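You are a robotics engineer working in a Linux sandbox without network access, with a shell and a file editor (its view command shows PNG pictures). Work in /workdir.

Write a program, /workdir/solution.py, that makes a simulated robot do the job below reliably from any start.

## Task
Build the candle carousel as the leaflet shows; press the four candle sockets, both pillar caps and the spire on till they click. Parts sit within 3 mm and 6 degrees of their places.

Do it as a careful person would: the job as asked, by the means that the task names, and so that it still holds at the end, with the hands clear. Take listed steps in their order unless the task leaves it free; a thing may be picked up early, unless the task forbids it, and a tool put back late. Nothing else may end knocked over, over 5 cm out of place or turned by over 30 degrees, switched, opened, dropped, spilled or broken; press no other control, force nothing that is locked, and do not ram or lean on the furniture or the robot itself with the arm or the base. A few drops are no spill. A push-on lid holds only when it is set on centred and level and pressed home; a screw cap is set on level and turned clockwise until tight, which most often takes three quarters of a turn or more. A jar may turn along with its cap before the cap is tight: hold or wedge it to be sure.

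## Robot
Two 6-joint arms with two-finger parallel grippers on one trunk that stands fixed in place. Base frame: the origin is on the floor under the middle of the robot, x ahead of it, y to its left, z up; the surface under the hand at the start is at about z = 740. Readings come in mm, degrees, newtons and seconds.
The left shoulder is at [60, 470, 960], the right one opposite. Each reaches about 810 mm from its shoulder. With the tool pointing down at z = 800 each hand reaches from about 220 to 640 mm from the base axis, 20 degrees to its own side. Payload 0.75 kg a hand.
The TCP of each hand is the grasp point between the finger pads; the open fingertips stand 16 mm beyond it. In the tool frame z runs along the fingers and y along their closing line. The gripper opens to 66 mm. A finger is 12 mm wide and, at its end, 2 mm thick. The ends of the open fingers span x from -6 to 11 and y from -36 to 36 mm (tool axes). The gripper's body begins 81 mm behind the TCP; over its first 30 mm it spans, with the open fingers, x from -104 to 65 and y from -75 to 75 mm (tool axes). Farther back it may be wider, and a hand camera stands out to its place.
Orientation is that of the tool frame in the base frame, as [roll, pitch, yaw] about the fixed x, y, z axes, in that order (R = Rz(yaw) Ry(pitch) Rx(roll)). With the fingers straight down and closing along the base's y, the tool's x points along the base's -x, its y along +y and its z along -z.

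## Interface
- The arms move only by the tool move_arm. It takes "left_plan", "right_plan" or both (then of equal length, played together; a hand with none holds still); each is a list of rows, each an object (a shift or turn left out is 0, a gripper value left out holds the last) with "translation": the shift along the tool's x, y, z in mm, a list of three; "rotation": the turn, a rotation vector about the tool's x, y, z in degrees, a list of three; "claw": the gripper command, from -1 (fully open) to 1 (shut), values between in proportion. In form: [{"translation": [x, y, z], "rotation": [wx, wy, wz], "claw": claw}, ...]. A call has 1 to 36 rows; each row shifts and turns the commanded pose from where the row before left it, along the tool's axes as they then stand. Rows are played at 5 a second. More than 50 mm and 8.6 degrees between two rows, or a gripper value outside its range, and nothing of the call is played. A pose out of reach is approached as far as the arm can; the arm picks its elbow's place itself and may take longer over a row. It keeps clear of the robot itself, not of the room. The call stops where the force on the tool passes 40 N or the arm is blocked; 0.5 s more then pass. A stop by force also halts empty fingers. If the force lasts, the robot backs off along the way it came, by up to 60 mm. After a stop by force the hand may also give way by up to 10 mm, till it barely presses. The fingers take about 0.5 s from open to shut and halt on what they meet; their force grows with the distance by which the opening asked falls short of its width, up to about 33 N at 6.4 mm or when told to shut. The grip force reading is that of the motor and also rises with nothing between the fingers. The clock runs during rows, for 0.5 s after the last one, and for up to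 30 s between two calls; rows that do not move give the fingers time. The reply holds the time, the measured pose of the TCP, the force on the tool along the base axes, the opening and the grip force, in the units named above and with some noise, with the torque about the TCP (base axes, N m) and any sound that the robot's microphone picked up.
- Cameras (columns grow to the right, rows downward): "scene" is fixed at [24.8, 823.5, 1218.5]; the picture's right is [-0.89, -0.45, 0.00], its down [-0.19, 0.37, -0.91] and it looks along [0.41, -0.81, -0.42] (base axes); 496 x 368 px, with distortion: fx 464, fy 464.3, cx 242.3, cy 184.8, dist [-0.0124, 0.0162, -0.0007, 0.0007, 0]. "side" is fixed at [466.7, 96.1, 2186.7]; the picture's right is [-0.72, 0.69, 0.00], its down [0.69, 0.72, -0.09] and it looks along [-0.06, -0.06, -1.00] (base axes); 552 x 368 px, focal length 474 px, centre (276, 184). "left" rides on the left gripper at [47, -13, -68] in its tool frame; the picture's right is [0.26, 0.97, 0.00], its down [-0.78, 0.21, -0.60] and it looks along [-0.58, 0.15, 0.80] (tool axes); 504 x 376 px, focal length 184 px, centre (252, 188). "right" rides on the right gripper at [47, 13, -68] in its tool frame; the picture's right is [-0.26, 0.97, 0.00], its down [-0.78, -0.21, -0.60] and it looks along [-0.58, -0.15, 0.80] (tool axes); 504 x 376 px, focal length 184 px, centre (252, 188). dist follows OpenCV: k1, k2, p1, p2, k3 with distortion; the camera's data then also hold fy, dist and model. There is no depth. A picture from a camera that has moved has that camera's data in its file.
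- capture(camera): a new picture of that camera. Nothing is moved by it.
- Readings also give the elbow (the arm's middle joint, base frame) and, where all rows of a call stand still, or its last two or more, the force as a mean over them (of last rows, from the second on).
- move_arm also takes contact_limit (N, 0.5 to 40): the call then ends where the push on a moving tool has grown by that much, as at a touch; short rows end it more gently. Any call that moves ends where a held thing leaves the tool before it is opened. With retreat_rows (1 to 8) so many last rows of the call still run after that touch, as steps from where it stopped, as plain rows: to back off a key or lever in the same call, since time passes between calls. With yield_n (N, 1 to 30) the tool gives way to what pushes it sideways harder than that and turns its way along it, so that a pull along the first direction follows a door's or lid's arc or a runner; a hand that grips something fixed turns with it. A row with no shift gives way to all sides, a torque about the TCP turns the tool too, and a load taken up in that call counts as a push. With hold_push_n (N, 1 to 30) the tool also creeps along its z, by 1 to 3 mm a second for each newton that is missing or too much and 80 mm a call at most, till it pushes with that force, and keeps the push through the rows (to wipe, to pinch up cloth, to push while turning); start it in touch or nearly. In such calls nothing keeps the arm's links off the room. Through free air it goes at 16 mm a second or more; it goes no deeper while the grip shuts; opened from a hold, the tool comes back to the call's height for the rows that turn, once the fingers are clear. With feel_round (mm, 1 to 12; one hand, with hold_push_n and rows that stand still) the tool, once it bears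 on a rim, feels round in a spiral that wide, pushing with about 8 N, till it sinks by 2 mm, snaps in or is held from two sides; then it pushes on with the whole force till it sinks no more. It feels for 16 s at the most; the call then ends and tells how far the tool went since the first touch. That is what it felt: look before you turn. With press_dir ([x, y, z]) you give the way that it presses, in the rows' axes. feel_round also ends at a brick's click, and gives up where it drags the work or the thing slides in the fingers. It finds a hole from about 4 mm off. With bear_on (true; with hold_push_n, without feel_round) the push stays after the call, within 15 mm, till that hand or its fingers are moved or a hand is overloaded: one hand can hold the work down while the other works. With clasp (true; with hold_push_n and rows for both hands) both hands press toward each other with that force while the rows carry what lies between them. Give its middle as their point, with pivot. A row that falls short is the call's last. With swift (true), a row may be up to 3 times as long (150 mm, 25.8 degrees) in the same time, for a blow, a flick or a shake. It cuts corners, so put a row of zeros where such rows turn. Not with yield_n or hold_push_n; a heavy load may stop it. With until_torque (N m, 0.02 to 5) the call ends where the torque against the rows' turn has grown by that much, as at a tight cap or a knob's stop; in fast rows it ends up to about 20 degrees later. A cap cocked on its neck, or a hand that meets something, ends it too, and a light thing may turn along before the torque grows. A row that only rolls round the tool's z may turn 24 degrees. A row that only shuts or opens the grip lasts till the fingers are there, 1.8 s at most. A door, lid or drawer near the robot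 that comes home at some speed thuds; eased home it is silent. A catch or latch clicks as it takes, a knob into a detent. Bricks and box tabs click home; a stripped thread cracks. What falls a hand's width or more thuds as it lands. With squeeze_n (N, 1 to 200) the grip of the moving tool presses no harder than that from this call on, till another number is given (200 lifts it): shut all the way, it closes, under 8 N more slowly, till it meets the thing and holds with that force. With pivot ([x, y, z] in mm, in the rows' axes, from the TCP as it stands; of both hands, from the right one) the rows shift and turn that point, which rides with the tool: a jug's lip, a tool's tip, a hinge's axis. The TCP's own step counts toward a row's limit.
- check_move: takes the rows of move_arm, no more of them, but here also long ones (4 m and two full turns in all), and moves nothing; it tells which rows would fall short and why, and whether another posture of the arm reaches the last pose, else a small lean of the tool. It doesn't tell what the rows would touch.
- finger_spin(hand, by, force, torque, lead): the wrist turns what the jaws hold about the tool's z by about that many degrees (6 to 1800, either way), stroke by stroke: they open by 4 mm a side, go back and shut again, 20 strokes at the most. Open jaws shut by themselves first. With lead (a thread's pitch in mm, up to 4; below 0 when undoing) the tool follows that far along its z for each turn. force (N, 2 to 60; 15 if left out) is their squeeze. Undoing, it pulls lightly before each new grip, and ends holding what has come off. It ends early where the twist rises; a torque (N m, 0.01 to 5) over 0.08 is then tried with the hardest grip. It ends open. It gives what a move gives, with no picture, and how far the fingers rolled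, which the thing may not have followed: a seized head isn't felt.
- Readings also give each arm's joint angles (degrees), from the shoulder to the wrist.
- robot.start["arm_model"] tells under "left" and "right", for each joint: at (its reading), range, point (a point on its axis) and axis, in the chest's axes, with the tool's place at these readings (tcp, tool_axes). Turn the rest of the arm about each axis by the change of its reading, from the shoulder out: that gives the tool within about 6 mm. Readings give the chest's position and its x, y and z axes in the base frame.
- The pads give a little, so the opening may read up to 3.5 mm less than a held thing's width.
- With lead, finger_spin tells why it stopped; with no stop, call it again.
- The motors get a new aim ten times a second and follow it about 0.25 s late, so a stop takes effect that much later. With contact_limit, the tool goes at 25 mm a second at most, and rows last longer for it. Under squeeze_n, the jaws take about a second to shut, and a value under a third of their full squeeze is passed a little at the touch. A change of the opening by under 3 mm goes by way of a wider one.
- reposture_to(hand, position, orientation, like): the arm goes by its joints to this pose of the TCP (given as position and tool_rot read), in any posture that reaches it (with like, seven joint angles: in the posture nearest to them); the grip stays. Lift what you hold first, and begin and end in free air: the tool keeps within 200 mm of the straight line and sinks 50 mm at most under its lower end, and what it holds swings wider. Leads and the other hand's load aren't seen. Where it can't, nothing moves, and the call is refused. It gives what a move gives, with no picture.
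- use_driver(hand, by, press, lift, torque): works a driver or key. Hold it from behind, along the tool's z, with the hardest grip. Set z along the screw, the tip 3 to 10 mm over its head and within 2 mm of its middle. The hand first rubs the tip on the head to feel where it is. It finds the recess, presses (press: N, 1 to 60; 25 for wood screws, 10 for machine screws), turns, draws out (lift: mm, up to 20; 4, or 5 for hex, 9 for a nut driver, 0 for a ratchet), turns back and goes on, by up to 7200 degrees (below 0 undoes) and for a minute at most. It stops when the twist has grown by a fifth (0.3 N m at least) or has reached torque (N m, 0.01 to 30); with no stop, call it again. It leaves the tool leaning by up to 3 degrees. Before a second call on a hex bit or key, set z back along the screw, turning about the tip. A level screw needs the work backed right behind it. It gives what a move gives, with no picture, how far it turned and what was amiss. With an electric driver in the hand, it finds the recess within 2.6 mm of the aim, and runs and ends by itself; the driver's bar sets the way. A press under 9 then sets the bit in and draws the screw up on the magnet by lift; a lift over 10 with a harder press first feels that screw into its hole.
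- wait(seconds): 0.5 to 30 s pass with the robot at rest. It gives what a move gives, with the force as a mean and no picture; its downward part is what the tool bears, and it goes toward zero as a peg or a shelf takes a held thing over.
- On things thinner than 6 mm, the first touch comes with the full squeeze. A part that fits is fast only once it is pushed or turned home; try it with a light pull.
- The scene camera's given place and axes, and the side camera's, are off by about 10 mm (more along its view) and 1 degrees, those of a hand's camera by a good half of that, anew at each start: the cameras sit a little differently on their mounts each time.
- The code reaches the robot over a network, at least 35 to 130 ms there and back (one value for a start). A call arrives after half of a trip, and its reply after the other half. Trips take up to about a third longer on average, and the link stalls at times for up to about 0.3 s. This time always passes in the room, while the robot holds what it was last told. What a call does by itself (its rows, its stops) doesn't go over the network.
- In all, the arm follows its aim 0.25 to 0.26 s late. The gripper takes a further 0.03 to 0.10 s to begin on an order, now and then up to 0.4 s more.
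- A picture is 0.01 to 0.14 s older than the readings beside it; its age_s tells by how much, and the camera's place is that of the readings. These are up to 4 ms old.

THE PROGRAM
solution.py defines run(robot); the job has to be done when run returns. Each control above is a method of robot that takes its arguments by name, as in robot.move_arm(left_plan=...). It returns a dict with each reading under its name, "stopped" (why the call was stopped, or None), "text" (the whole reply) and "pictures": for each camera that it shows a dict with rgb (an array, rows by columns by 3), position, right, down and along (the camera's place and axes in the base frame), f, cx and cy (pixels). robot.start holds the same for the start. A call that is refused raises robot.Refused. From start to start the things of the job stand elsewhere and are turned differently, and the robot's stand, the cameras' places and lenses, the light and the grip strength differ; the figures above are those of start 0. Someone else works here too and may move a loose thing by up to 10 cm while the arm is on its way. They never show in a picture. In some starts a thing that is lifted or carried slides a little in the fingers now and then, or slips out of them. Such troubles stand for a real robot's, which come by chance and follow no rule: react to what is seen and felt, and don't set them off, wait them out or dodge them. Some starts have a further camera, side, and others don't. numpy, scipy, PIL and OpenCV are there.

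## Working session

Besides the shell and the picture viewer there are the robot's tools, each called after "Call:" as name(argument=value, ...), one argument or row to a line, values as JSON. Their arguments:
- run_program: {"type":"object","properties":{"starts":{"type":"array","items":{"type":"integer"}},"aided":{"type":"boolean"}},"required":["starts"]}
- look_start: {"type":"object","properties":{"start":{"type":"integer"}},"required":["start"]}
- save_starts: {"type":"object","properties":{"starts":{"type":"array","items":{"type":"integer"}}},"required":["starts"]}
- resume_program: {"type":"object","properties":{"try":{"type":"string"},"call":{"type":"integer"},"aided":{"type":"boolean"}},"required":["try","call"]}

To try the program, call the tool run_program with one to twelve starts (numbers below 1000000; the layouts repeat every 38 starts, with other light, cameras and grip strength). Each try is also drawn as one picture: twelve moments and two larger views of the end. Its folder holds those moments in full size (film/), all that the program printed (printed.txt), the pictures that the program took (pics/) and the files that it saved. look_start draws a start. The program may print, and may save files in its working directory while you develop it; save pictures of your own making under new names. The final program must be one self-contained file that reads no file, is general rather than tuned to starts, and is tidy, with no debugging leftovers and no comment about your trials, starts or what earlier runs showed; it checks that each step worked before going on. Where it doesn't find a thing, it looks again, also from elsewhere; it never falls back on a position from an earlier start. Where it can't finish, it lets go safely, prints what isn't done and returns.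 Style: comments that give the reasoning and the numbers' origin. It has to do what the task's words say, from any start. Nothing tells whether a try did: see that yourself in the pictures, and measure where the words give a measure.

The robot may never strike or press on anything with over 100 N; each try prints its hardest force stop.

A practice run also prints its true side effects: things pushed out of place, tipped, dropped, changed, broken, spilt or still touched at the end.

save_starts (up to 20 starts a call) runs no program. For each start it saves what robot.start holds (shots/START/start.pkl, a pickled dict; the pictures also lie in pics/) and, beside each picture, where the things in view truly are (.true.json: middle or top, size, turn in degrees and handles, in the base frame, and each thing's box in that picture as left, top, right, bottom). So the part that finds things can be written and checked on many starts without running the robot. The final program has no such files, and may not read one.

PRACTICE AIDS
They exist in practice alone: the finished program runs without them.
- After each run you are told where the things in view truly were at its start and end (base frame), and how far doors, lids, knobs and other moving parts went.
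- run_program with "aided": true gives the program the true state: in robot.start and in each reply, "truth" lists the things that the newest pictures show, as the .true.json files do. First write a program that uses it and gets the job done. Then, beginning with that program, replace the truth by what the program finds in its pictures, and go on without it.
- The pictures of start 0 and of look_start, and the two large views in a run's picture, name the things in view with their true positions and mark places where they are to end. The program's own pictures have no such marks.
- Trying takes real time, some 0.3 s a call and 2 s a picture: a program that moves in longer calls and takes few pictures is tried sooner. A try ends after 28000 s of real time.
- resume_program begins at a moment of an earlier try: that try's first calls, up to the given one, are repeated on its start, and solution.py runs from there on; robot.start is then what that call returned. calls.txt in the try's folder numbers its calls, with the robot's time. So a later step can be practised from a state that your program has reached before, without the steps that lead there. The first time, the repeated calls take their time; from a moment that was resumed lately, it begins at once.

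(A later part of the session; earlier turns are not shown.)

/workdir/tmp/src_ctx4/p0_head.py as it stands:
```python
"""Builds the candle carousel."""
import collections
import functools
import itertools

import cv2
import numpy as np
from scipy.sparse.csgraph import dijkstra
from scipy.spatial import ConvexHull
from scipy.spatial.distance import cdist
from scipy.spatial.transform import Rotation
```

```bash
cd /workdir && ls src dev && wc -l src/*
```

```text
dev:
dry.py
dryall.sh
e1.py
e2.py
e3.py
e4.py
ed.py
lab.py
mk.sh
show.py
sum.sh
synth.py
tail.py
trace.py
x0.py

src:
p0_head.py
p1_geometry.py
p2_arm.py
p3_shapes.py
p4_vision.py
p4b_finding.py
p5_calibration.py
p6_planning.py
p7_bench.py
p8_handling.py
p9_job.py
    14 src/p0_head.py
   169 src/p1_geometry.py
   201 src/p2_arm.py
   199 src/p3_shapes.py
   270 src/p4_vision.py
   102 src/p4b_finding.py
    77 src/p5_calibration.py
   141 src/p6_planning.py
   206 src/p7_bench.py
   401 src/p8_handling.py
   450 src/p9_job.py
  2230 total
```

```bash
cd /workdir && cat src/p0_head.py src/p1_geometry.py src/p2_arm.py
```

```text
"""Builds the candle carousel."""
import collections
import contextlib
import functools
import itertools
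import re

import cv2
import numpy as np
from scipy.sparse.csgraph import dijkstra
from scipy.spatial import ConvexHull
from scipy.spatial.distance import cdist
from scipy.spatial.transform import Rotation

# ---------------------------------------------------------------------------
# Geometry. Poses are 4x4 matrices, lengths are mm, angles are radians unless a
# name says otherwise. Most functions take stacks of poses as well as one.
# ---------------------------------------------------------------------------
DEG = np.pi / 180
UP = np.array([0.0, 0.0, 1.0])
TABLE = 740.0


def norm(v):
    return np.sqrt((np.asarray(v, float) ** 2).sum(-1))


def unit(v):
    return v / np.maximum(norm(v), 1e-9)[..., None]


def wrap(angle, period=2 * np.pi):
    return (angle + period / 2) % period - period / 2


def bearing(v):
    return np.arctan2(v[..., 1], v[..., 0])


def heading(angle):
    return np.stack([np.cos(angle), np.sin(angle), np.zeros_like(angle, float)], -1)


def shift(v):
    v = np.asarray(v, float)
    pose = np.zeros(v.shape[:-1] + (4, 4)) + np.eye(4)
    pose[..., :3, 3] = v
    return pose


def lift(height):
    return shift(np.multiply.outer(height, UP))


def turn(axis, angle):
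    """A turn about the x (0), y (1) or z (2) axis."""
    pose = np.zeros(np.shape(angle) + (4, 4)) + np.eye(4)
    i, j = (axis + 1) % 3, (axis + 2) % 3
    pose[..., i, i] = pose[..., j, j] = np.cos(angle)
    pose[..., j, i] = np.sin(angle)
    pose[..., i, j] = -np.sin(angle)
    return pose


def spin(rotation_vector):
    v = np.asarray(rotation_vector, float)
    pose = np.zeros(v.shape[:-1] + (4, 4)) + np.eye(4)
    matrices = Rotation.from_rotvec(v.reshape(-1, 3)).as_matrix()
    pose[..., :3, :3] = matrices.reshape(v.shape[:-1] + (3, 3))
    return pose


def inverse(pose):
    return np.linalg.inv(pose)


def origin(pose):
    return pose[..., :3, 3]


def carry(pose, points):
    """Points given in a pose's frame, in the frame that the pose is given in."""
    points = np.asarray(points, float)
    if points.ndim == 1:
        return pose[..., :3, :3] @ points + origin(pose)
    return points @ np.swapaxes(pose[..., :3, :3], -1, -2) + origin(pose)[..., None, :]


def nudged(pose, step):
    """The pose shifted by step[:3] and turned about its origin by step[3:], in base axes."""
    step = np.asarray(step, float)
    moved = spin(step[..., 3:]) @ pose
    moved[..., :3, 3] = origin(pose) + step[..., :3]
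    return moved


def step_between(start, end):
    """The step for which nudged(start, step) is end."""
    rotation = Rotation.from_matrix(end[:3, :3] @ start[:3, :3].T)
    return np.r_[origin(end) - origin(start), rotation.as_rotvec()]


def lean(pose):
    return np.arccos(np.clip(pose[..., 2, 2], -1, 1))


def yaw_of(pose):
    return bearing(pose[..., :3, 0])


def standing(position, yaw=0.0):
    return shift(position) @ turn(2, yaw)


def on_table(pose):
    return standing([*origin(pose)[:2], TABLE], yaw_of(pose))


def hand_attitude(yaw, tilt):
    """Fingers down, then tilted forward along yaw; the pads stay upright planes."""
    return turn(2, yaw) @ turn(1, np.pi - np.asarray(tilt))


# ---------------------------------------------------------------------------
# Kinematics. The link lengths are those of robot.start["arm_model"].
# ---------------------------------------------------------------------------
SIDES = {"left": 1, "right": -1}
UPPER_ARM = np.array([59.55, 0.0, 300.0])
FOREARM = 300.0
HAND_LENGTH = 199.7
JOINT_AXES = (2, 1, 1, 2, 1, 2)
# Narrower than the joints' ranges: the waist keeps the forearm off the trunk, and the elbow
# and the wrist's pitch avoid the stretched positions, where the robot tracks a pose poorly.
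JOINT_LOW = np.array([-75, -50, 28, -160, 13, -165]) * DEG
JOINT_HIGH = np.array([75, 68, 160, 160, 121, 165]) * DEG


def shoulder(side):
    return np.array([60.0, 470.0 * SIDES[side], 960.0])


def joint_frames(side, q):
    """The frames of the six joints and, last, that of the tool."""
    q = np.asarray(q, float)
    links = (0 * UP, UPPER_ARM, FOREARM * UP, 0 * UP, 0 * UP, HAND_LENGTH * UP)
    pose, frames = shift(shoulder(side)), []
    for j, (axis, link) in enumerate(zip(JOINT_AXES, links)):
        frames.append(pose @ turn(axis, q[..., j]))
        pose = frames[-1] @ shift(link)
    return frames + [pose]


def forward(side, q):
    return joint_frames(side, q)[-1]


def jacobian(side, q, point):
    """How a point that rides with the tool shifts, and the tool turns, with each joint."""
    frames = joint_frames(side, q)
    axes = np.array([frame[:3, axis] for frame, axis in zip(frames, JOINT_AXES)])
    levers = point - np.array([origin(frame) for frame in frames[:6]])
    return np.c_[np.cross(axes, levers), axes].T


def backward(side, pose):
    """Joint angles for a tool pose, elbow up. Out of reach, the elbow comes out stretched."""
    wrist = origin(pose) - HAND_LENGTH * pose[..., :3, 2] - shoulder(side)
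    upper, crook = norm(UPPER_ARM), np.arctan2(UPPER_ARM[0], UPPER_ARM[2])
    cosine = (norm(wrist) ** 2 - upper ** 2 - FOREARM ** 2) / (2 * upper * FOREARM)
    bend = np.arccos(np.clip(cosine, -1, 1))
    waist = bearing(wrist)
    pitch = (np.arctan2(norm(wrist[..., :2]), wrist[..., 2]) - crook
             - np.arctan2(FOREARM * np.sin(bend), upper + FOREARM * np.cos(bend)))
    m = turn(1, -(pitch + bend + crook)) @ turn(2, -waist) @ pose
    return np.stack([waist, pitch, bend + crook, np.arctan2(m[..., 1, 2], m[..., 0, 2]),
                     lean(m), np.arctan2(m[..., 2, 1], -m[..., 2, 0])], -1)


def joint_room(q):
    """How far the tightest joint is from its limit; negative where it is beyond."""
    return np.minimum(q - JOINT_LOW, JOINT_HIGH - q).min(-1)



# ---------------------------------------------------------------------------
# One arm. Its readings are off by a fixed angle in each joint, and each joint is
# a soft spring with dry friction, so all aims are worked out joint by joint.
# ---------------------------------------------------------------------------
# Joint springs in N mm per radian. They give the 0.15 N/mm sideways and 0.7 N/mm
# downwards with which the tool yields.
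STIFFNESS = np.array([43, 265, 227, 78, 37, 10.4]) * 1000
# The share of the way to its aim that a joint at rest creeps during one call.
CREEP = np.array([0.2, 0.02, 0.25, 0.05, 0.3, 0.3])
# Each call lands about 0.55 mm off along each axis; these six shifts have that spread.
SCATTER = 0.95 * np.r_[np.eye(3), -np.eye(3)]
FULL_OPENING = 66
ROWS_PER_CALL = 36


class Trouble(Exception):
    """A step did not work out; the caller may look again and retry."""


class GiveUp(Exception):
    """The job cannot be finished."""


class Lost(Trouble):
    """A thing is not where it was thought to be."""

    def __init__(self, thing):
        super().__init__(f"the {thing.shape.name} is not where it was")
        self.thing = thing


def shoulder_load(q):
    return max(np.sin(q[1] + 0.2), -0.3)


def sag(q):
    """How far gravity takes each joint beyond its aim."""
    return np.array([0, 0.58 + 0.88 * shoulder_load(q), 0.45, 0, 0.1, 0]) * DEG


def slack(q):
    """How far friction lets each joint stay behind, either way."""
    return np.array([0.15, 0.58 + 0.48 * shoulder_load(q), 0.45, 0.17, 0.25, 0.17]) * DEG


class Arm:
    def __init__(self, robot, side, arms):
        self.robot, self.side, self.arms = robot, side, arms
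        self.errors = np.zeros(12)  # six joint offsets, then the camera's shift and turn
        self.way = np.ones(6)       # the direction in which each joint last moved
        self.bias = np.zeros(6)     # what sag() lacks in the present posture
        self.held = None
        self.grip = None            # pose of the held thing in the tool's frame
        self.clicked = False
        self.read(robot.start)
        self.aim = self.reading - sag(self.q)

    @property
    def q(self):
        return self.reading + self.errors[:6]

    @property
    def pose(self):
        return forward(self.side, self.q)

    @property
    def pull(self):
        """How far each joint would move on if it had no friction and touched nothing."""
        return self.aim + sag(self.q) + self.bias - self.reading

    def mirrored(self, angles):
        """The robot counts its three roll joints the other way round on the left."""
        return angles * np.where(np.array(JOINT_AXES) == 2, -SIDES[self.side], 1)

    def read(self, reply):
        """Takes over a reply. The tool's place refines the joint angles, rounded to 0.1 degree."""
        q = self.mirrored(np.delete(reply[self.side + "_joint angles"], 2) * DEG)
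        rotation = Rotation.from_euler("xyz", reply[self.side + "_tool_rot"], degrees=True)
        told = shift(reply[self.side + "_position"]) @ spin(rotation.as_rotvec())
        noise = np.r_[[0.08] * 3, [0.06 * DEG] * 3, [0.03 * DEG] * 6]
        slopes = np.r_[jacobian(self.side, q, origin(told)), np.eye(6)]
        misses = np.r_[step_between(forward(self.side, q), told), np.zeros(6)]
        self.reading = q + np.linalg.lstsq(slopes / noise[:, None], misses / noise, rcond=None)[0]
        self.opening, self.force = reply[self.side + "_grip_width"], norm(reply[self.side + "_force"])

    def command(self, control, **arguments):
        """Calls one of the robot's controls. The idle arm is read too, since it creeps."""
        reply = control(**arguments)
        for arm in self.arms:
            arm.read(reply)
        for sound in re.findall(r"snap|click|pop", str(reply.get("heard"))):
            self.clicked = sound != "pop"  # a pop is a click that has come undone
        return reply

    def anchor(self):
        """Rows are relative, so this tells the robot our aim outright: stay where you are."""
        aim = self.reading - sag(self.q)
        pose = forward(self.side, aim)
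        with contextlib.suppress(self.robot.Refused):
            self.command(self.robot.reposture_to, hand=self.side, position=origin(pose).tolist(),
                         orientation=Rotation.from_matrix(pose[:3, :3]).as_euler("xyz", degrees=True).tolist(),
                         like=np.insert(self.mirrored(aim) / DEG, 2, 0).tolist())
            self.aim, self.bias = aim, np.zeros(6)

    def play(self, aims, openings=()):
        """Sends joint aims as rows, one each where the rows' size limits allow."""
        rows, marks = [], [self.aim]
        for aim in aims:
            stride = step_between(forward(self.side, marks[-1]), forward(self.side, aim))
            count = int(max(norm(stride[:3]) / 44, norm(stride[3:]) / (7.5 * DEG))) + 1
            marks.extend(np.linspace(marks[-1], aim, count + 1)[1:])
        poses = forward(self.side, marks)
        for before, after in zip(poses, poses[1:]):
            step = step_between(np.eye(4), inverse(before) @ after)
            rows.append({"translation": step[:3].tolist(), "rotation": (step[3:] / DEG).tolist()})
        for row, width in zip(rows, openings):
            row["claw"] = float(np.clip(1 - 2 * width / FULL_OPENING, -1, 1))
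        for first in range(0, len(rows), ROWS_PER_CALL):
            plan = rows[first:first + ROWS_PER_CALL]
            stopped = self.command(self.robot.move_arm, **{self.side + "_plan": plan})["stopped"]
            self.aim = marks[first + len(plan)]
            # The hardest press winds a joint up by 7 degrees; more means that rows were cut short.
            if stopped or (abs(self.pull) > slack(self.q) + 8 * DEG).any():
                for arm in self.arms:  # a stop makes the robot aim both arms where they are
                    arm.aim = arm.reading
                    arm.anchor()
                raise Trouble(f"the {self.side} arm did not get there: {stopped or 'it fell short'}")

    def follow(self, path):
        """Moves through true joint angles, taking up each joint's slack where it reverses."""
        aims, last = [], self.q
        for q in path:
            moving = abs(q - last) > 0.04 * DEG
            self.way = np.where(moving, np.sign(q - last), self.way)
            last = np.where(moving, q, last)
            aims.append(q - self.errors[:6] - sag(q) + self.way * slack(q))
        self.play(aims + aims[-1:])
        self.bias += self.way * slack(self.q) - self.pull

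    def line_to(self, goal, stride, start=None):
        """Joint angles along a straight line, about stride mm apart, easing in and out."""
        start = self.pose if start is None else start
        step = step_between(start, goal)
        count = int((norm(step[:3]) + 150 * norm(step[3:])) / stride) + 2
        shares = (1 - np.cos(np.linspace(0, np.pi, count + 1)[1:])) / 2
        return backward(self.side, nudged(start, shares[:, None] * step))

    def set_opening(self, width, rows=1):
        """Moves the fingers alone, spread over so many rows."""
        self.play([self.aim] * (rows + 2), np.linspace(self.opening, width, rows + 1)[1:])

    def inch(self, point, target, free=True):
        """One small pure shift that, in free air, should bring a point of the tool to a target.

        A row that turns the tool lands a few tenths of a degree off, a pure shift does not.
        The shift is picked by predicting which joints it will carry out of their slack.
        """
        want, before, play = target - carry(self.pose, point), self.reading, slack(self.q)
        per_mm = inverse(jacobian(self.side, self.aim, origin(forward(self.side, self.aim))))[:, :3]
        effect = jacobian(self.side, self.q, carry(self.pose, point))[:3]
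        step = want
        for span in (10, 4, 1.6, 0.6, 0.2):
            steps = step + span * box_corners(*[np.linspace(-1, 1, 11)] * 3)
            pulls = self.pull + (steps[:, None] + SCATTER) @ per_mm.T
            misses = np.clip(CREEP * pulls, pulls - play, pulls + play) @ effect.T - want
            costs = (norm(misses * [1, 1, 0.5]) ** 2).mean(1) + (0.08 * norm(steps - want)) ** 2
            step = steps[costs.argmin()]
        shares = np.linspace(0, 1, int(norm(step) / 3) + 3)[1:, None]
        self.play(backward(self.side, shift(shares * step) @ forward(self.side, self.aim)))
        moved = abs(self.reading - before) > 0.06 * DEG + CREEP * play
        self.way = np.where(moved, np.sign(self.reading - before), self.way)
        if free:  # a joint that has moved is at one end of its slack, and no joint is beyond an end
            self.bias += 0.6 * (np.where(moved, self.way * play, self.pull.clip(-play, play)) - self.pull)
        miss = target - carry(self.pose, point)
        TRACE("    inch", self.side, "want", want, "step", step, "miss", miss)
        return miss

    def settle(self, point, target, tolerance):
        """Inches till a point of the tool is over its target and about level with it."""
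        miss = target - carry(self.pose, point)
        for _ in range(5):
            if norm(miss * [1, 1, 0.5]) < tolerance:
                break
            miss = self.inch(point, target)
        return miss

    def press(self, point, force, track):
        """Bears down by so many N more at a point of the tool, keeping it plumb under the pose track.

        Winding up each joint's spring, unlike a deeper aim, does not also bend the wrist.
        """
        wound = -force * jacobian(self.side, self.q, carry(self.pose, point))[2] / STIFFNESS
        astray = self.q - backward(self.side, lift(origin(self.pose - track)[2]) @ track)
        self.play(np.linspace(self.aim, self.aim + wound - 0.8 * astray, 3)[1:])

    def relax(self):
        """Takes all push off the joints without moving them."""
        self.bias = np.zeros(6)
        self.play(np.linspace(self.aim, self.aim - self.pull, 4)[1:])
```

```bash
cd /workdir && cat src/p3_shapes.py src/p4_vision.py
```

```text
# ---------------------------------------------------------------------------
# Shapes of the parts and of the hand, measured from close pictures. A shape's
# origin is the middle of its underside. A solid is a convex body given by planes
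# (normal, offset), padded to one length so that many can be tested at once.
# ---------------------------------------------------------------------------
PLANES = 18


def solid(corners):
    planes = np.unique(ConvexHull(corners).equations.round(5), axis=0)
    return np.resize(planes, (PLANES, 4))


def box_corners(xs, ys, zs):
    return np.array(list(itertools.product(xs, ys, zs)), float)


def ring(radius, z, count):
    return radius * heading(np.arange(count) * 2 * np.pi / count) + z * UP


def distance_to(solids, points):
    """From each point to the nearest solid; negative inside, and too small off a corner."""
    planes = np.swapaxes(solids, 0, 1).reshape(-1, 4).astype(np.float32)
    heights = planes @ np.r_[points.T, np.ones((1, len(points)))].astype(np.float32)
    return heights.reshape(PLANES, len(solids), -1).max(0).min(0) if len(points) else np.zeros(0)


class Shape:
    """A turned profile of (radius, z) and flat plates, with round holes (x, y, z, radius) on top.

    A plate is (pose, outline, thickness), its outline running anticlockwise.
    """

    def __init__(self, name, colours, profile=(), plates=(), holes=(), symmetry=None):
        self.name, self.colours, self.symmetry = name, colours, symmetry
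        self.profile = np.array(profile, float).reshape(-1, 2)
        self.holes = np.array(holes, float).reshape(-1, 4)
        slopes = np.diff(self.profile, axis=0)
        self.normals = unit(np.c_[slopes[:, 1], -slopes[:, 0]])
        solids, bulk, broad, skin, ridges = [], [], [], [], []
        for (r0, z0), (r1, z1) in zip(self.profile, self.profile[1:]):
            if z1 > z0:
                solids.append(solid(np.r_[ring(max(r0, 0.1), z0, 16), ring(max(r1, 0.1), z1, 16)]))
                bulk.append(solid(np.r_[ring(max(r0, r1), z0, 16), ring(max(r0, r1), z1, 16)]))
                broad.append(max(r0, r1) > 20)
                levels = np.linspace([r0, z0], [r1, z1], int((z1 - z0) / 7) + 2)
                skin += [ring(r, z, int(r / 1.5) + 3) for r, z in levels]
        for pose, outline, thickness in plates:
            low = carry(pose, np.c_[outline, np.zeros(len(outline))])
            top = pose[:3, 2]
            high = low + thickness * top
            solids.append(solid(np.r_[low, high]))
            bulk.append(solids[-1])
            broad.append(True)
            walls = unit(np.cross(np.roll(low, -1, 0) - low, top))
            for rim, face in ((high, top), (low, -top)):
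                for a, b, wall in zip(rim, np.roll(rim, -1, 0), walls):
                    ridges.append((a, b, face, wall, [thickness] * 3))
                    skin.append(np.linspace(a, b, int(norm(b - a) / 12) + 2)[:-1])
        self.solids = np.array(solids)
        self.skin = np.unique(np.concatenate(skin).round(1), axis=0)  # points on walls and rims
        self.bulk = np.array(bulk)     # the solids with cones filled out, for distance_to()
        self.broad = self.bulk[broad]  # those with faces too wide for the skin to guard
        self.ridges = np.array(ridges).reshape(-1, 5, 3)
        self.height = self.skin[:, 2].max()
        self.radius = norm(self.skin[:, :2]).max()
        self.middle = self.height / 2 * UP
        self.size = norm(self.skin - self.middle).max()

    def edges(self, eye, spacing):
        """Samples of the edges that face an eye, all in the shape's frame.

        Each row is: point, tangent, a direction into the material, a weight (lower for a
        crease, whose two sides may be shaded alike), and whether a twist of the shape moves it.
        """
        rows = []

        def add(points, tangents, first, second, crease):
            first, second = first + 0 * points, second + 0 * points
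            facing = 1 * (((eye - points) * first).sum(1) > 0) + (((eye - points) * second).sum(1) > 0)
            weights = np.array([0, 1, crease])[facing]
            rows.append(np.c_[points, tangents + 0 * points, -first - second, weights][weights > 0])

        def spokes_for(radius):
            return ring(1, 0, int(2 * np.pi * radius / spacing) + 6)

        for (r, z), below, above in zip(self.profile[1:], self.normals, self.normals[1:]):
            if below[0] * above[1] > below[1] * above[0]:
                out = spokes_for(r)
                add(r * out + z * UP, np.cross(UP, out), below[0] * out + below[1] * UP,
                    above[0] * out + above[1] * UP, 0.5 * (below @ above < 0.4))
        for (r0, z0), (r1, z1), (nr, nz) in zip(self.profile, self.profile[1:], self.normals):
            if nr > 0.2 and abs(r0 - nz * (eye[2] - z0) / nr) < norm(eye[:2]):
                half = np.arccos((r0 - nz * (eye[2] - z0) / nr) / norm(eye[:2]))
                count = int((z1 - z0) / spacing + 0.5)
                for out in heading(bearing(eye) + np.array([half, -half])):
                    a, along = r0 * out + z0 * UP, (r1 - r0) * out + (z1 - z0) * UP
                    points = a + np.outer(np.arange(count) + 0.5, along) / max(count, 1)
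                    rows.append(np.c_[points, np.tile(np.r_[unit(along), -nr * out - nz * UP, 1], (count, 1))])
        turned = sum(map(len, rows))
        for a, b, face, wall, thickness in self.ridges:
            points = np.linspace(a, b, int(norm(b - a) / spacing) + 2)[1:-1]
            add(points, unit(b - a), face, wall, 0.5 * (thickness[0] > 5))
        for hole in self.holes[self.holes[:, 2] < eye[2]]:
            out = spokes_for(1.5 * hole[3])
            rows.append(np.c_[hole[:3] + hole[3] * out, np.cross(UP, out), out, np.ones(len(out))])
        rows = np.concatenate(rows)
        return np.c_[rows, np.arange(len(rows)) >= turned]


def board(length, width, thickness, corner):
    x, y = length / 2, width / 2
    half = [(x - corner, -y), (x, corner - y), (x, y - corner), (x - corner, y)]
    return np.eye(4), np.r_[half, -np.array(half)], thickness


def fan_blades():
    half = np.array([(11, 2.8), (73, 15.6), (78.5, 3)])
    outline = np.r_[half * [1, -1], half[::-1]]
    return [(turn(2, k * 45 * DEG) @ lift(11.7) @ turn(0, 32.6 * DEG) @ lift(-0.8), outline, 1.6) for k in range(8)]


SOCKET_HOLES = carry(turn(2, 45 * DEG), ring(80.6, 18, 4))
PILLAR_HOLES = ring(72, 18, 2)
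TREE_HOLES = ring(31.2, 23, 3)

BASE = Shape("base", ["dark"], [(0, 0), (93, 0), (99.75, 3.5), (99.75, 16.5), (98.4, 18), (0, 18)],
             holes=[(*p, 6.15) for p in SOCKET_HOLES] + [(*p, 9.1) for p in PILLAR_HOLES] + [(0, 0, 18, 11.15)],
             symmetry=np.pi)
SOCKET = Shape("candle socket", ["brass"],
               [(0, 0), (5, 0), (5, 8), (12, 8), (14, 9.9), (9, 9.9), (9, 26), (0, 26)], holes=[(0, 0, 26, 7.7)])
CANDLE = Shape("candle", ["red"], [(0, 0), (5.4, 0), (6.4, 1), (6.4, 60.4), (0.7, 68), (0.6, 73), (0, 73)])
BUSH = Shape("bush", ["white"], [(0, 0), (9.2, 0), (10, 0.8), (10, 20), (0, 20)], holes=[(0, 0, 18.9, 4.2)])
TREE = Shape("tree", ["green"], [(0, 0), (7.85, 0), (7.85, 11.4), (12.8, 11.4), (12.8, 19.3), (10.35, 22.1),
                                 (10.35, 31), (7.7, 33.8), (7.7, 38.4), (0, 52)])
PILLAR = Shape("pillar", ["wood"],
               [(0, 0), (6.9, 0), (7.9, 1), (7.9, 128), (3.9, 128), (3.9, 146.2), (2.1, 148), (0, 148)])
TURNTABLE = Shape("turntable", ["wood", "brass"],
                  [(0, 0), (4, 0), (4, 14.6), (46, 14.6), (46, 23), (4, 23), (4, 151), (2.15, 151), (2.15, 189),
                   (1, 191), (0, 191)], holes=[(*p, 9.1) for p in TREE_HOLES], symmetry=2 * np.pi / 3)
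BAR = Shape("cross bar", ["dark"], plates=[board(170, 21.5, 10, 3)], symmetry=np.pi,
            holes=[(-72, 0, 10, 5.4), (0, 0, 10, 6.05), (72, 0, 10, 5.4)])
CAP = Shape("pillar cap", ["red"], [(0, 0), (9.85, 0), (9.85, 11.4), (8.5, 15.6), (4.3, 19.3), (0, 20.3)])
FAN = Shape("fan", ["wood", "dark"], [(0, 0), (11.9, 0), (11.9, 32), (0, 32)], fan_blades(),
            holes=[(0, 0, 32, 2.3)], symmetry=np.pi / 4)
SPIRE = Shape("spire", ["brass"], [(0, 0), (6.9, 0), (6.9, 12.3), (0, 30)])
CANDLE_RACK = Shape("candle rack", ["wood"], plates=[board(219, 100, 18, 2.5)], symmetry=2 * np.pi)
PILLAR_RACK = Shape("pillar rack", ["wood"], plates=[board(230, 99, 18, 2.5)], symmetry=2 * np.pi)

LOOSE_PARTS = {FAN: 1, BAR: 1, TREE: 3, CAP: 2, SPIRE: 1, BUSH: 1}
# What stands in each rack at the start, and where.
STOCK = {
    CANDLE_RACK: [(shape, shift([x, y, z])) for x in (-84, -28, 28, 84)
                  for shape, y, z in ((CANDLE, 28, 4), (SOCKET, -28, 10))],
    PILLAR_RACK: [(PILLAR, shift([-85, 0, 4])), (PILLAR, shift([-30, 0, 4])), (TURNTABLE, shift([60, 0, 8]))],
}


@functools.lru_cache(maxsize=None)
def hand_shape(side, opening, tips=16):
    """The hand's solids in the tool's frame, the two fingers first, and points on them."""
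    stations = ((tips, (-1, 7), (0, 2)), (-20, (-14, 17), (3, 16)), (-50, (-28, 28), (5.5, 25)),
                (-78, (-28, 28), (8, 25)))
    pieces = [np.concatenate([box_corners(xs, sign * (opening / 2 + np.array(ys)), [z]) for z, xs, ys in stations])
              for sign in (1, -1)]
    pieces.append(box_corners((-25, 25), np.linspace(-75, 75, 7), (-103, -75)))           # the fingers' rail
    pieces.append(box_corners(np.linspace(-110, 25, 6), (-25, 25), (-140, -95)))          # the motor's box
    pieces.append(np.concatenate([ring(40, z, 8) for z in (-235, -190, -145, -103)]))     # the wrist
    pieces.append(box_corners((25, 68), -SIDES[side] * np.array([0, 30]), (-100, -71)))   # the camera
    between = [(piece[:-4] + piece[4:]) / 2 for piece in pieces[:2]]
    return np.array([solid(piece) for piece in pieces]), np.concatenate(pieces + between)


class Thing:
    """A shape at a pose. support is the rack or part that it stands in, if any."""

    def __init__(self, shape, pose, support=None):
        self.shape, self.pose, self.support = shape, pose, support
        self.seat, self.built, self.doubted = None, False, 0

    @property
    def middle(self):
        return carry(self.pose, self.shape.middle)

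    @property
    def skin(self):
        return carry(self.pose, self.shape.skin)

    @property
    def solids(self):
        return self.shape.solids @ inverse(self.pose)


def riders(thing, things):
    """Those of the things that stand in a thing, or in what stands in it."""
    direct = [other for other in things if other.support is thing]
    return direct + [rider for other in direct for rider in riders(other, things)]

# ---------------------------------------------------------------------------
# Vision. Only the hand cameras are used. A thing is found by scoring guesses of
# its pose, and measured by fitting its edges to those of the pictures.
# ---------------------------------------------------------------------------
GAMMA = 2.4  # the lens blurs light, not pixel values, so edges are measured in light


def camera_mount(side, errors):
    """A hand camera's pose in the tool's frame: as specified, then off by errors[6:]."""
    s = SIDES[side]
    axes = [[0.25608 * s, -0.77573, -0.57678], [0.96666, 0.20552 * s, 0.15276 * s], [0, -0.59667, 0.80249]]
    return nudged(shift([47.6, -12.65 * s, -67.85]) @ spin(Rotation.from_matrix(axes).as_rotvec()), errors[6:])


def camera_pose(side, reading, errors):
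    return forward(side, reading + errors[:6]) @ camera_mount(side, errors)


def packed(image):
    """An image of values from -1 to 1 in half the memory, as sample() takes it."""
    return (image * 32767).astype(np.int16)


def sample(image, pixels):
    """An integer image's values, as shares of their range, at any pixels; zero outside of it."""
    flat = pixels.reshape(-1, 2).astype(np.float32)
    padded = np.resize(flat, (len(flat) // 1024 + 1, 1024, 2))
    values = cv2.remap(image, padded, None, cv2.INTER_LINEAR) / np.float32(np.iinfo(image.dtype).max)
    return values.reshape((-1,) + image.shape[2:])[:len(flat)].reshape(pixels.shape[:-1] + image.shape[2:])


def hidden(eye, points, solids, grow=0.0):
    """Which points lie in or behind one of the solids, each grown by so many mm."""
    if len(solids) == 0:
        return np.zeros(len(points), bool)
    start = (solids[..., :3] @ eye + solids[..., 3] - grow).T.astype(np.float32)
    rate = (np.swapaxes(solids[..., :3], 0, 1) @ (points - eye).T).astype(np.float32) + 1e-9
    crossing = -start[..., None] / rate
    enter = np.where(rate < 0, crossing, 0).max(0, initial=0)
    leave = np.where(rate > 0, crossing, 1).min(0, initial=1)
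    return (enter < leave).any(0)


def in_the_way(things, eye, middle, size):
    """The solids of those things that may hide something of a ball from an eye."""
    solids = [np.zeros((0, PLANES, 4))]
    for thing in things:
        along = np.clip((thing.middle - eye) @ (middle - eye) / norm(middle - eye) ** 2, 0, 1)
        if norm(eye + along * (middle - eye) - thing.middle) < thing.shape.size + size:
            solids.append(thing.solids)
    return np.concatenate(solids)


def ramp(value, zero, one):
    return np.clip((value - zero) / (one - zero), 0, 1)


class View:
    """One picture of a hand camera, with where both arms stood for it."""

    def __init__(self, arm, picture, arms):
        self.arm, self.reading = arm, arm.reading.copy()
        self.hands = [(other, other.reading.copy(), round(other.opening)) for other in arms]
        self.rgb = np.ascontiguousarray(picture["rgb"], np.uint8)
        self.focal = picture["f"]
        self.centre = np.array([picture["cx"], picture["cy"]]) - 0.5
        self.light = packed(cv2.GaussianBlur(((self.rgb + np.float32(10)) / 265) ** GAMMA, (0, 0), 0.6))
        self.recalibrate()

    def recalibrate(self):
        self.pose = camera_pose(self.arm.side, self.reading, self.arm.errors)
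        solids = []
        for arm, reading, opening in self.hands:
            pieces = hand_shape(arm.side, opening)[0] @ inverse(forward(arm.side, reading + arm.errors[:6]))
            solids.append(pieces[:2] if arm is self.arm else pieces)
        self.fingers = np.concatenate(solids)
        vars(self).pop("coverage", None)

    def project(self, points):
        local = (points - origin(self.pose)) @ self.pose[:3, :3]
        return local[..., :2] / np.maximum(local[..., 2:], 1e-3) * self.focal + self.centre

    def shows(self, points, margin=1.5):
        """Which points are in the picture and not behind a hand."""
        inside = (abs(self.project(points) - self.centre) < self.centre - 5).all(-1)
        inside[inside] = ~hidden(origin(self.pose), points[inside], self.fingers, margin)
        return inside

    def coverage(self):
        """Which cells of the table's grid this view shows."""
        coarse = GRID[::2, ::2] + 15 * UP
        shown = self.shows(coarse.reshape(-1, 3), 3).reshape(coarse.shape[:2])
        return shown.repeat(2, 0).repeat(2, 1)[:GRID.shape[0], :GRID.shape[1]]

    def grain(self):
        """Per pixel the doubled angle of the colour gradient, as a vector of length 0 to 1."""
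        logs = cv2.GaussianBlur(np.log(self.rgb + np.float32(25)), (0, 0), 1.0)
        dx, dy = (cv2.Sobel(logs, -1, *order, scale=1 / 8) for order in ((1, 0), (0, 1)))
        xx, yy, xy = (dx * dx).mean(2), (dy * dy).mean(2), (dx * dy).mean(2)
        strongest = cv2.dilate(xx + yy, np.ones((3, 3)))
        return packed(np.dstack([xx - yy, 2 * xy]) / (0.5 * (xx + yy + strongest) + 0.015 ** 2)[..., None])

    def colours(self):
        """Per material, how well each pixel's colour fits, with the table top as the white."""
        table = box_corners(np.arange(300, 900, 15), np.arange(-600, 601, 15), [TABLE])
        smooth = cv2.GaussianBlur(self.rgb, (0, 0), 0.7)
        seen = np.log(np.r_[255 * sample(smooth, self.project(table[self.shows(table)])), np.full((20, 3), 180)] + 4)
        whiteness = seen.mean(1) - 3 * np.ptp(seen, axis=1)
        white = np.median(seen[whiteness >= np.percentile(whiteness, 60)], axis=0)
        red, green, blue = (np.log(plane + np.float32(4)) - float(w) for plane, w in zip(cv2.split(smooth), white))
        redness, yellowness, lightness = red - green, green - blue, (red + green) / 2
        warm = ramp(redness, 0.04, 0.12) * ramp(redness, 0.75, 0.55)
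        neutral = ramp(np.hypot(redness, yellowness), 0.25, 0.12)
        # The bush is as white as the table; only the shade in its bore and on its wall tells.
        shade = cv2.dilate(cv2.morphologyEx(lightness, cv2.MORPH_BLACKHAT, np.ones((21, 21))) * neutral,
                           np.ones((5, 5)))
        fits = {
            "red": ramp(redness - yellowness.clip(0), 0.35, 0.65),
            "green": ramp(redness, -0.12, -0.3) * ramp(yellowness, 0, 0.1),
            "brass": ramp(yellowness - 0.5 * redness, 0.3, 0.55) * ramp(redness, -0.05, 0.05),
            "wood": warm * ramp(yellowness, 0.12, 0.25) * ramp(yellowness, 0.9, 0.65) * ramp(lightness, -1.1, -0.65),
            "dark": warm * ramp(yellowness, 0.7, 0.5) * ramp(lightness, -0.35, -0.6),
            "white": neutral * ramp(shade, 0.05, 0.3),
            "table": neutral * ramp(lightness, -0.5, -0.25),
        }
        return {name: (255 * share).astype(np.uint8) for name, share in fits.items()}

    def colour_of(self, names):
        return np.maximum.reduce([self.colours[name] for name in names])

    def outline(self, thing, others=(), pixels=2.5):
        """The edge samples of a thing that this view shows, about so many pixels apart.

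        Returns short strokes along the edges in the thing's frame, their weights and
        whether a twist moves them.
        """
        eye, shape = origin(self.pose), thing.shape
        spacing = pixels * max(norm(thing.middle - eye) / self.focal, shape.size / 80)
        rows = shape.edges(carry(inverse(thing.pose), eye), spacing)
        rows = rows[self.shows(carry(thing.pose, rows[:, :3]))]
        points = carry(thing.pose, rows[:, :3])
        blockers = in_the_way([other for other in others if other is not thing], eye, thing.middle, shape.size)
        # Solids have no bores; the last 3 mm of a ray are spared for edges just inside one.
        rows = rows[~(hidden(eye, points + 3 * unit(eye - points), thing.solids, -0.15)
                      | hidden(eye, points, blockers, 0.3))]
        strokes = np.array([rows[:, :3], rows[:, :3] + 0.1 * rows[:, 3:6]])
        places, normals = self.trace(thing.pose, strokes)
        inward = self.project(carry(thing.pose, rows[:, :3] + 0.1 * rows[:, 6:9])) - places
        strokes[1] -= 0.2 * rows[:, 3:6] * ((normals * inward).sum(1) > 0)[:, None]
        return strokes, rows[:, 9], rows[:, 10] > 0

    def trace(self, pose, strokes):
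        """Where strokes fall in the picture, and their normals, which point off the material."""
        places, ahead = (self.project(carry(pose, points)) for points in strokes)
        return places, unit((ahead - places)[..., ::-1] * [1, -1])

    def nearest_edges(self, places, normals, reach):
        """Along each normal, the offset (pixels) and the clarity (0 to 1) of the likeliest edge."""
        offsets = np.arange(-reach - 1, reach + 1.01, 0.5)
        line = places[:, None] + offsets[:, None] * normals[:, None]
        aside = 0.8 * normals[:, None, ::-1] * [1, -1]
        values = sum(sample(self.light, np.clip(line + k * aside, 0, 2 * self.centre)) for k in (-1, 0, 1))
        slope = norm(values[:, 2:] - values[:, :-2])
        before, here, after = slope[:, :-2], slope[:, 1:-1], slope[:, 2:]
        contrast = here / norm(values[:, 2:-2]) / GAMMA
        clarity = contrast ** 2 / (contrast ** 2 + 0.045 ** 2) * ((here > before) & (here >= after))
        merit = clarity * np.sqrt(here / (here.max(1, keepdims=True) + 1e-6)) * np.exp(-(offsets[2:-2] / reach) ** 2)
        best = np.arange(len(places)), merit.argmax(1)
        between = (after - before)[best] / np.maximum(2 * (2 * here - before - after)[best], 1e-6)
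        return offsets[2:-2][best[1]] + 0.5 * np.clip(between, -1, 1), clarity[best]


def scorer(thing, views, others=()):
    """A function that rates poses near the thing's present one, from about 0 up to 1.

    An edge sample counts where the picture has an edge of its direction with the thing's
    colour on the inner side. The added count keeps a few lucky samples from rating high.
    """
    prepared = [(view, view.colour_of(thing.shape.colours), *view.outline(thing, others, 3.5)) for view in views]
    total = 8 + sum(weights.sum() for _, _, _, weights, _ in prepared)

    def rate(poses, twists):
        score = np.zeros(len(poses))
        for view, colour, strokes, weights, twisting in prepared:
            for chosen, frames in ((twisting, poses @ turn(2, twists)), (~twisting, poses)):
                if chosen.any():
                    places, normals = view.trace(frames, strokes[:, chosen])
                    grain, x, y = sample(view.grain, places), normals[..., 0], normals[..., 1]
                    agreement = grain[..., 0] * (x * x - y * y) + grain[..., 1] * 2 * x * y
                    score += agreement * (0.3 + 0.7 * sample(colour, places - 1.8 * normals)) @ weights[chosen]
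        return score / total
    return rate


def search(thing, views, others, spread, twist=0.0, pivot=0 * UP, count=500):
    """Moves a thing to its best rated pose and returns the rating.

    It may go by spread (three shifts, three turns about pivot) and twist about its own axis.
    """
    rate, start = scorer(thing, views, others), thing.pose @ shift(pivot)
    spread = np.r_[spread, twist]
    random = np.random.default_rng(0)
    guesses = np.r_[np.zeros((1, 7)), random.uniform(-1, 1, (count, 7))]
    for scatter in (0.2, 0.1, 0.05, 0.025, 0):
        steps = guesses * spread
        poses = nudged(start, steps[:, :6]) @ shift(-pivot)
        scores = rate(poses, steps[:, 6])
        order = np.argsort(0.01 * norm(guesses[:, :6] * (spread[:6] > 0)) ** 2 - scores)
        guesses = np.repeat(guesses[order[:6]], 25, 0)
        guesses[1:] += random.normal(0, scatter, guesses[1:].shape)
    thing.pose = poses[order[0]] @ turn(2, steps[order[0], 6])
    return scores[order[0]]


def fit(doubts, views, others=(), reaches=(3, 2, 1.5), view_doubt=(0.4, 0.12), whole=False):
    """Fits things to the edges of the views.

    doubts maps a thing to (expected pose, pivot, six standard deviations about that pivot).
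    What stands in a thing goes along with it; with whole, its edges count as the thing's own.
    The first view is the reference. Each other one may be off by view_doubt (mm, degrees),
    and keeps its corrected pose.
    Returns how much of each thing was confirmed (0 to 1), and the fit's information matrix.
    """
    things = list(doubts)
    groups = [[thing] + riders(thing, [other for other in others if other not in doubts]) for thing in things]
    counted = [(i, member) for i, group in enumerate(groups) for member in (group if whole else group[:1])]
    expected = [pose @ shift(pivot) for pose, pivot, _ in doubts.values()] + [view.pose for view in views]
    deviations = np.concatenate([np.maximum(d, 1e-5) for _, _, d in doubts.values()]
                                + [np.full(6, 1e-5)]
                                + [np.repeat([view_doubt[0], view_doubt[1] * DEG], 3)] * (len(views) - 1))
    for reach in reaches:
        matches = []
        for (i, thing), (k, view) in itertools.product(counted, enumerate(views, len(things))):
            strokes, weights, _ = view.outline(thing, others, 4 if whole else 2.5)
            if len(weights):
                places, normals = view.trace(thing.pose, strokes)
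                offsets, clarity = view.nearest_edges(places, normals, reach)
                edges = places + offsets[:, None] * normals
                matches.append((i, k, thing, view, strokes[0], normals, edges, weights, clarity))
        for _ in range(4):
            frames = [thing.pose @ shift(doubts[thing][1]) for thing in things] + [view.pose for view in views]
            matrix = np.diag(deviations ** -2.0)
            pull = matrix @ np.concatenate([step_between(a, b) for a, b in zip(frames, expected)])
            confirmed, shown = np.zeros(len(things)), np.full(len(things), 4.0)
            for i, k, thing, view, local, normals, edges, weights, clarity in matches:
                points = carry(thing.pose, local)
                places = view.project(points)
                misses = ((edges - places) * normals).sum(1)
                slopes = ((view.project(points + 0.01 * np.eye(3)[:, None]) - places) * normals).sum(2).T / 0.01
                rows = np.zeros((len(points), len(frames), 6))
                for index, sign in ((i, 1), (k, -1)):
                    rows[:, index] = sign * np.c_[slopes, np.cross(points - origin(frames[index]), slopes)]
                rows = rows.reshape(len(points), -1)
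                trust = weights * clarity / (1 + (misses / (0.45 * reach)) ** 2) ** 2 / 0.6 ** 2
                matrix += rows.T @ (rows * trust[:, None])
                pull += rows.T @ (trust * misses)
                confirmed[i] += weights @ ((abs(misses) < 0.9) * ramp(clarity, 0.1, 0.4))
                shown[i] += weights.sum()
            steps = np.linalg.solve(matrix, pull).reshape(-1, 6)
            for group, frame, step in zip(groups, frames, steps):
                change = nudged(frame, step) @ inverse(frame)
                for member in group:
                    member.pose = change @ member.pose
            for view, step in zip(views, steps[len(things):]):
                view.pose = nudged(view.pose, step)
    return confirmed / shown, matrix
```

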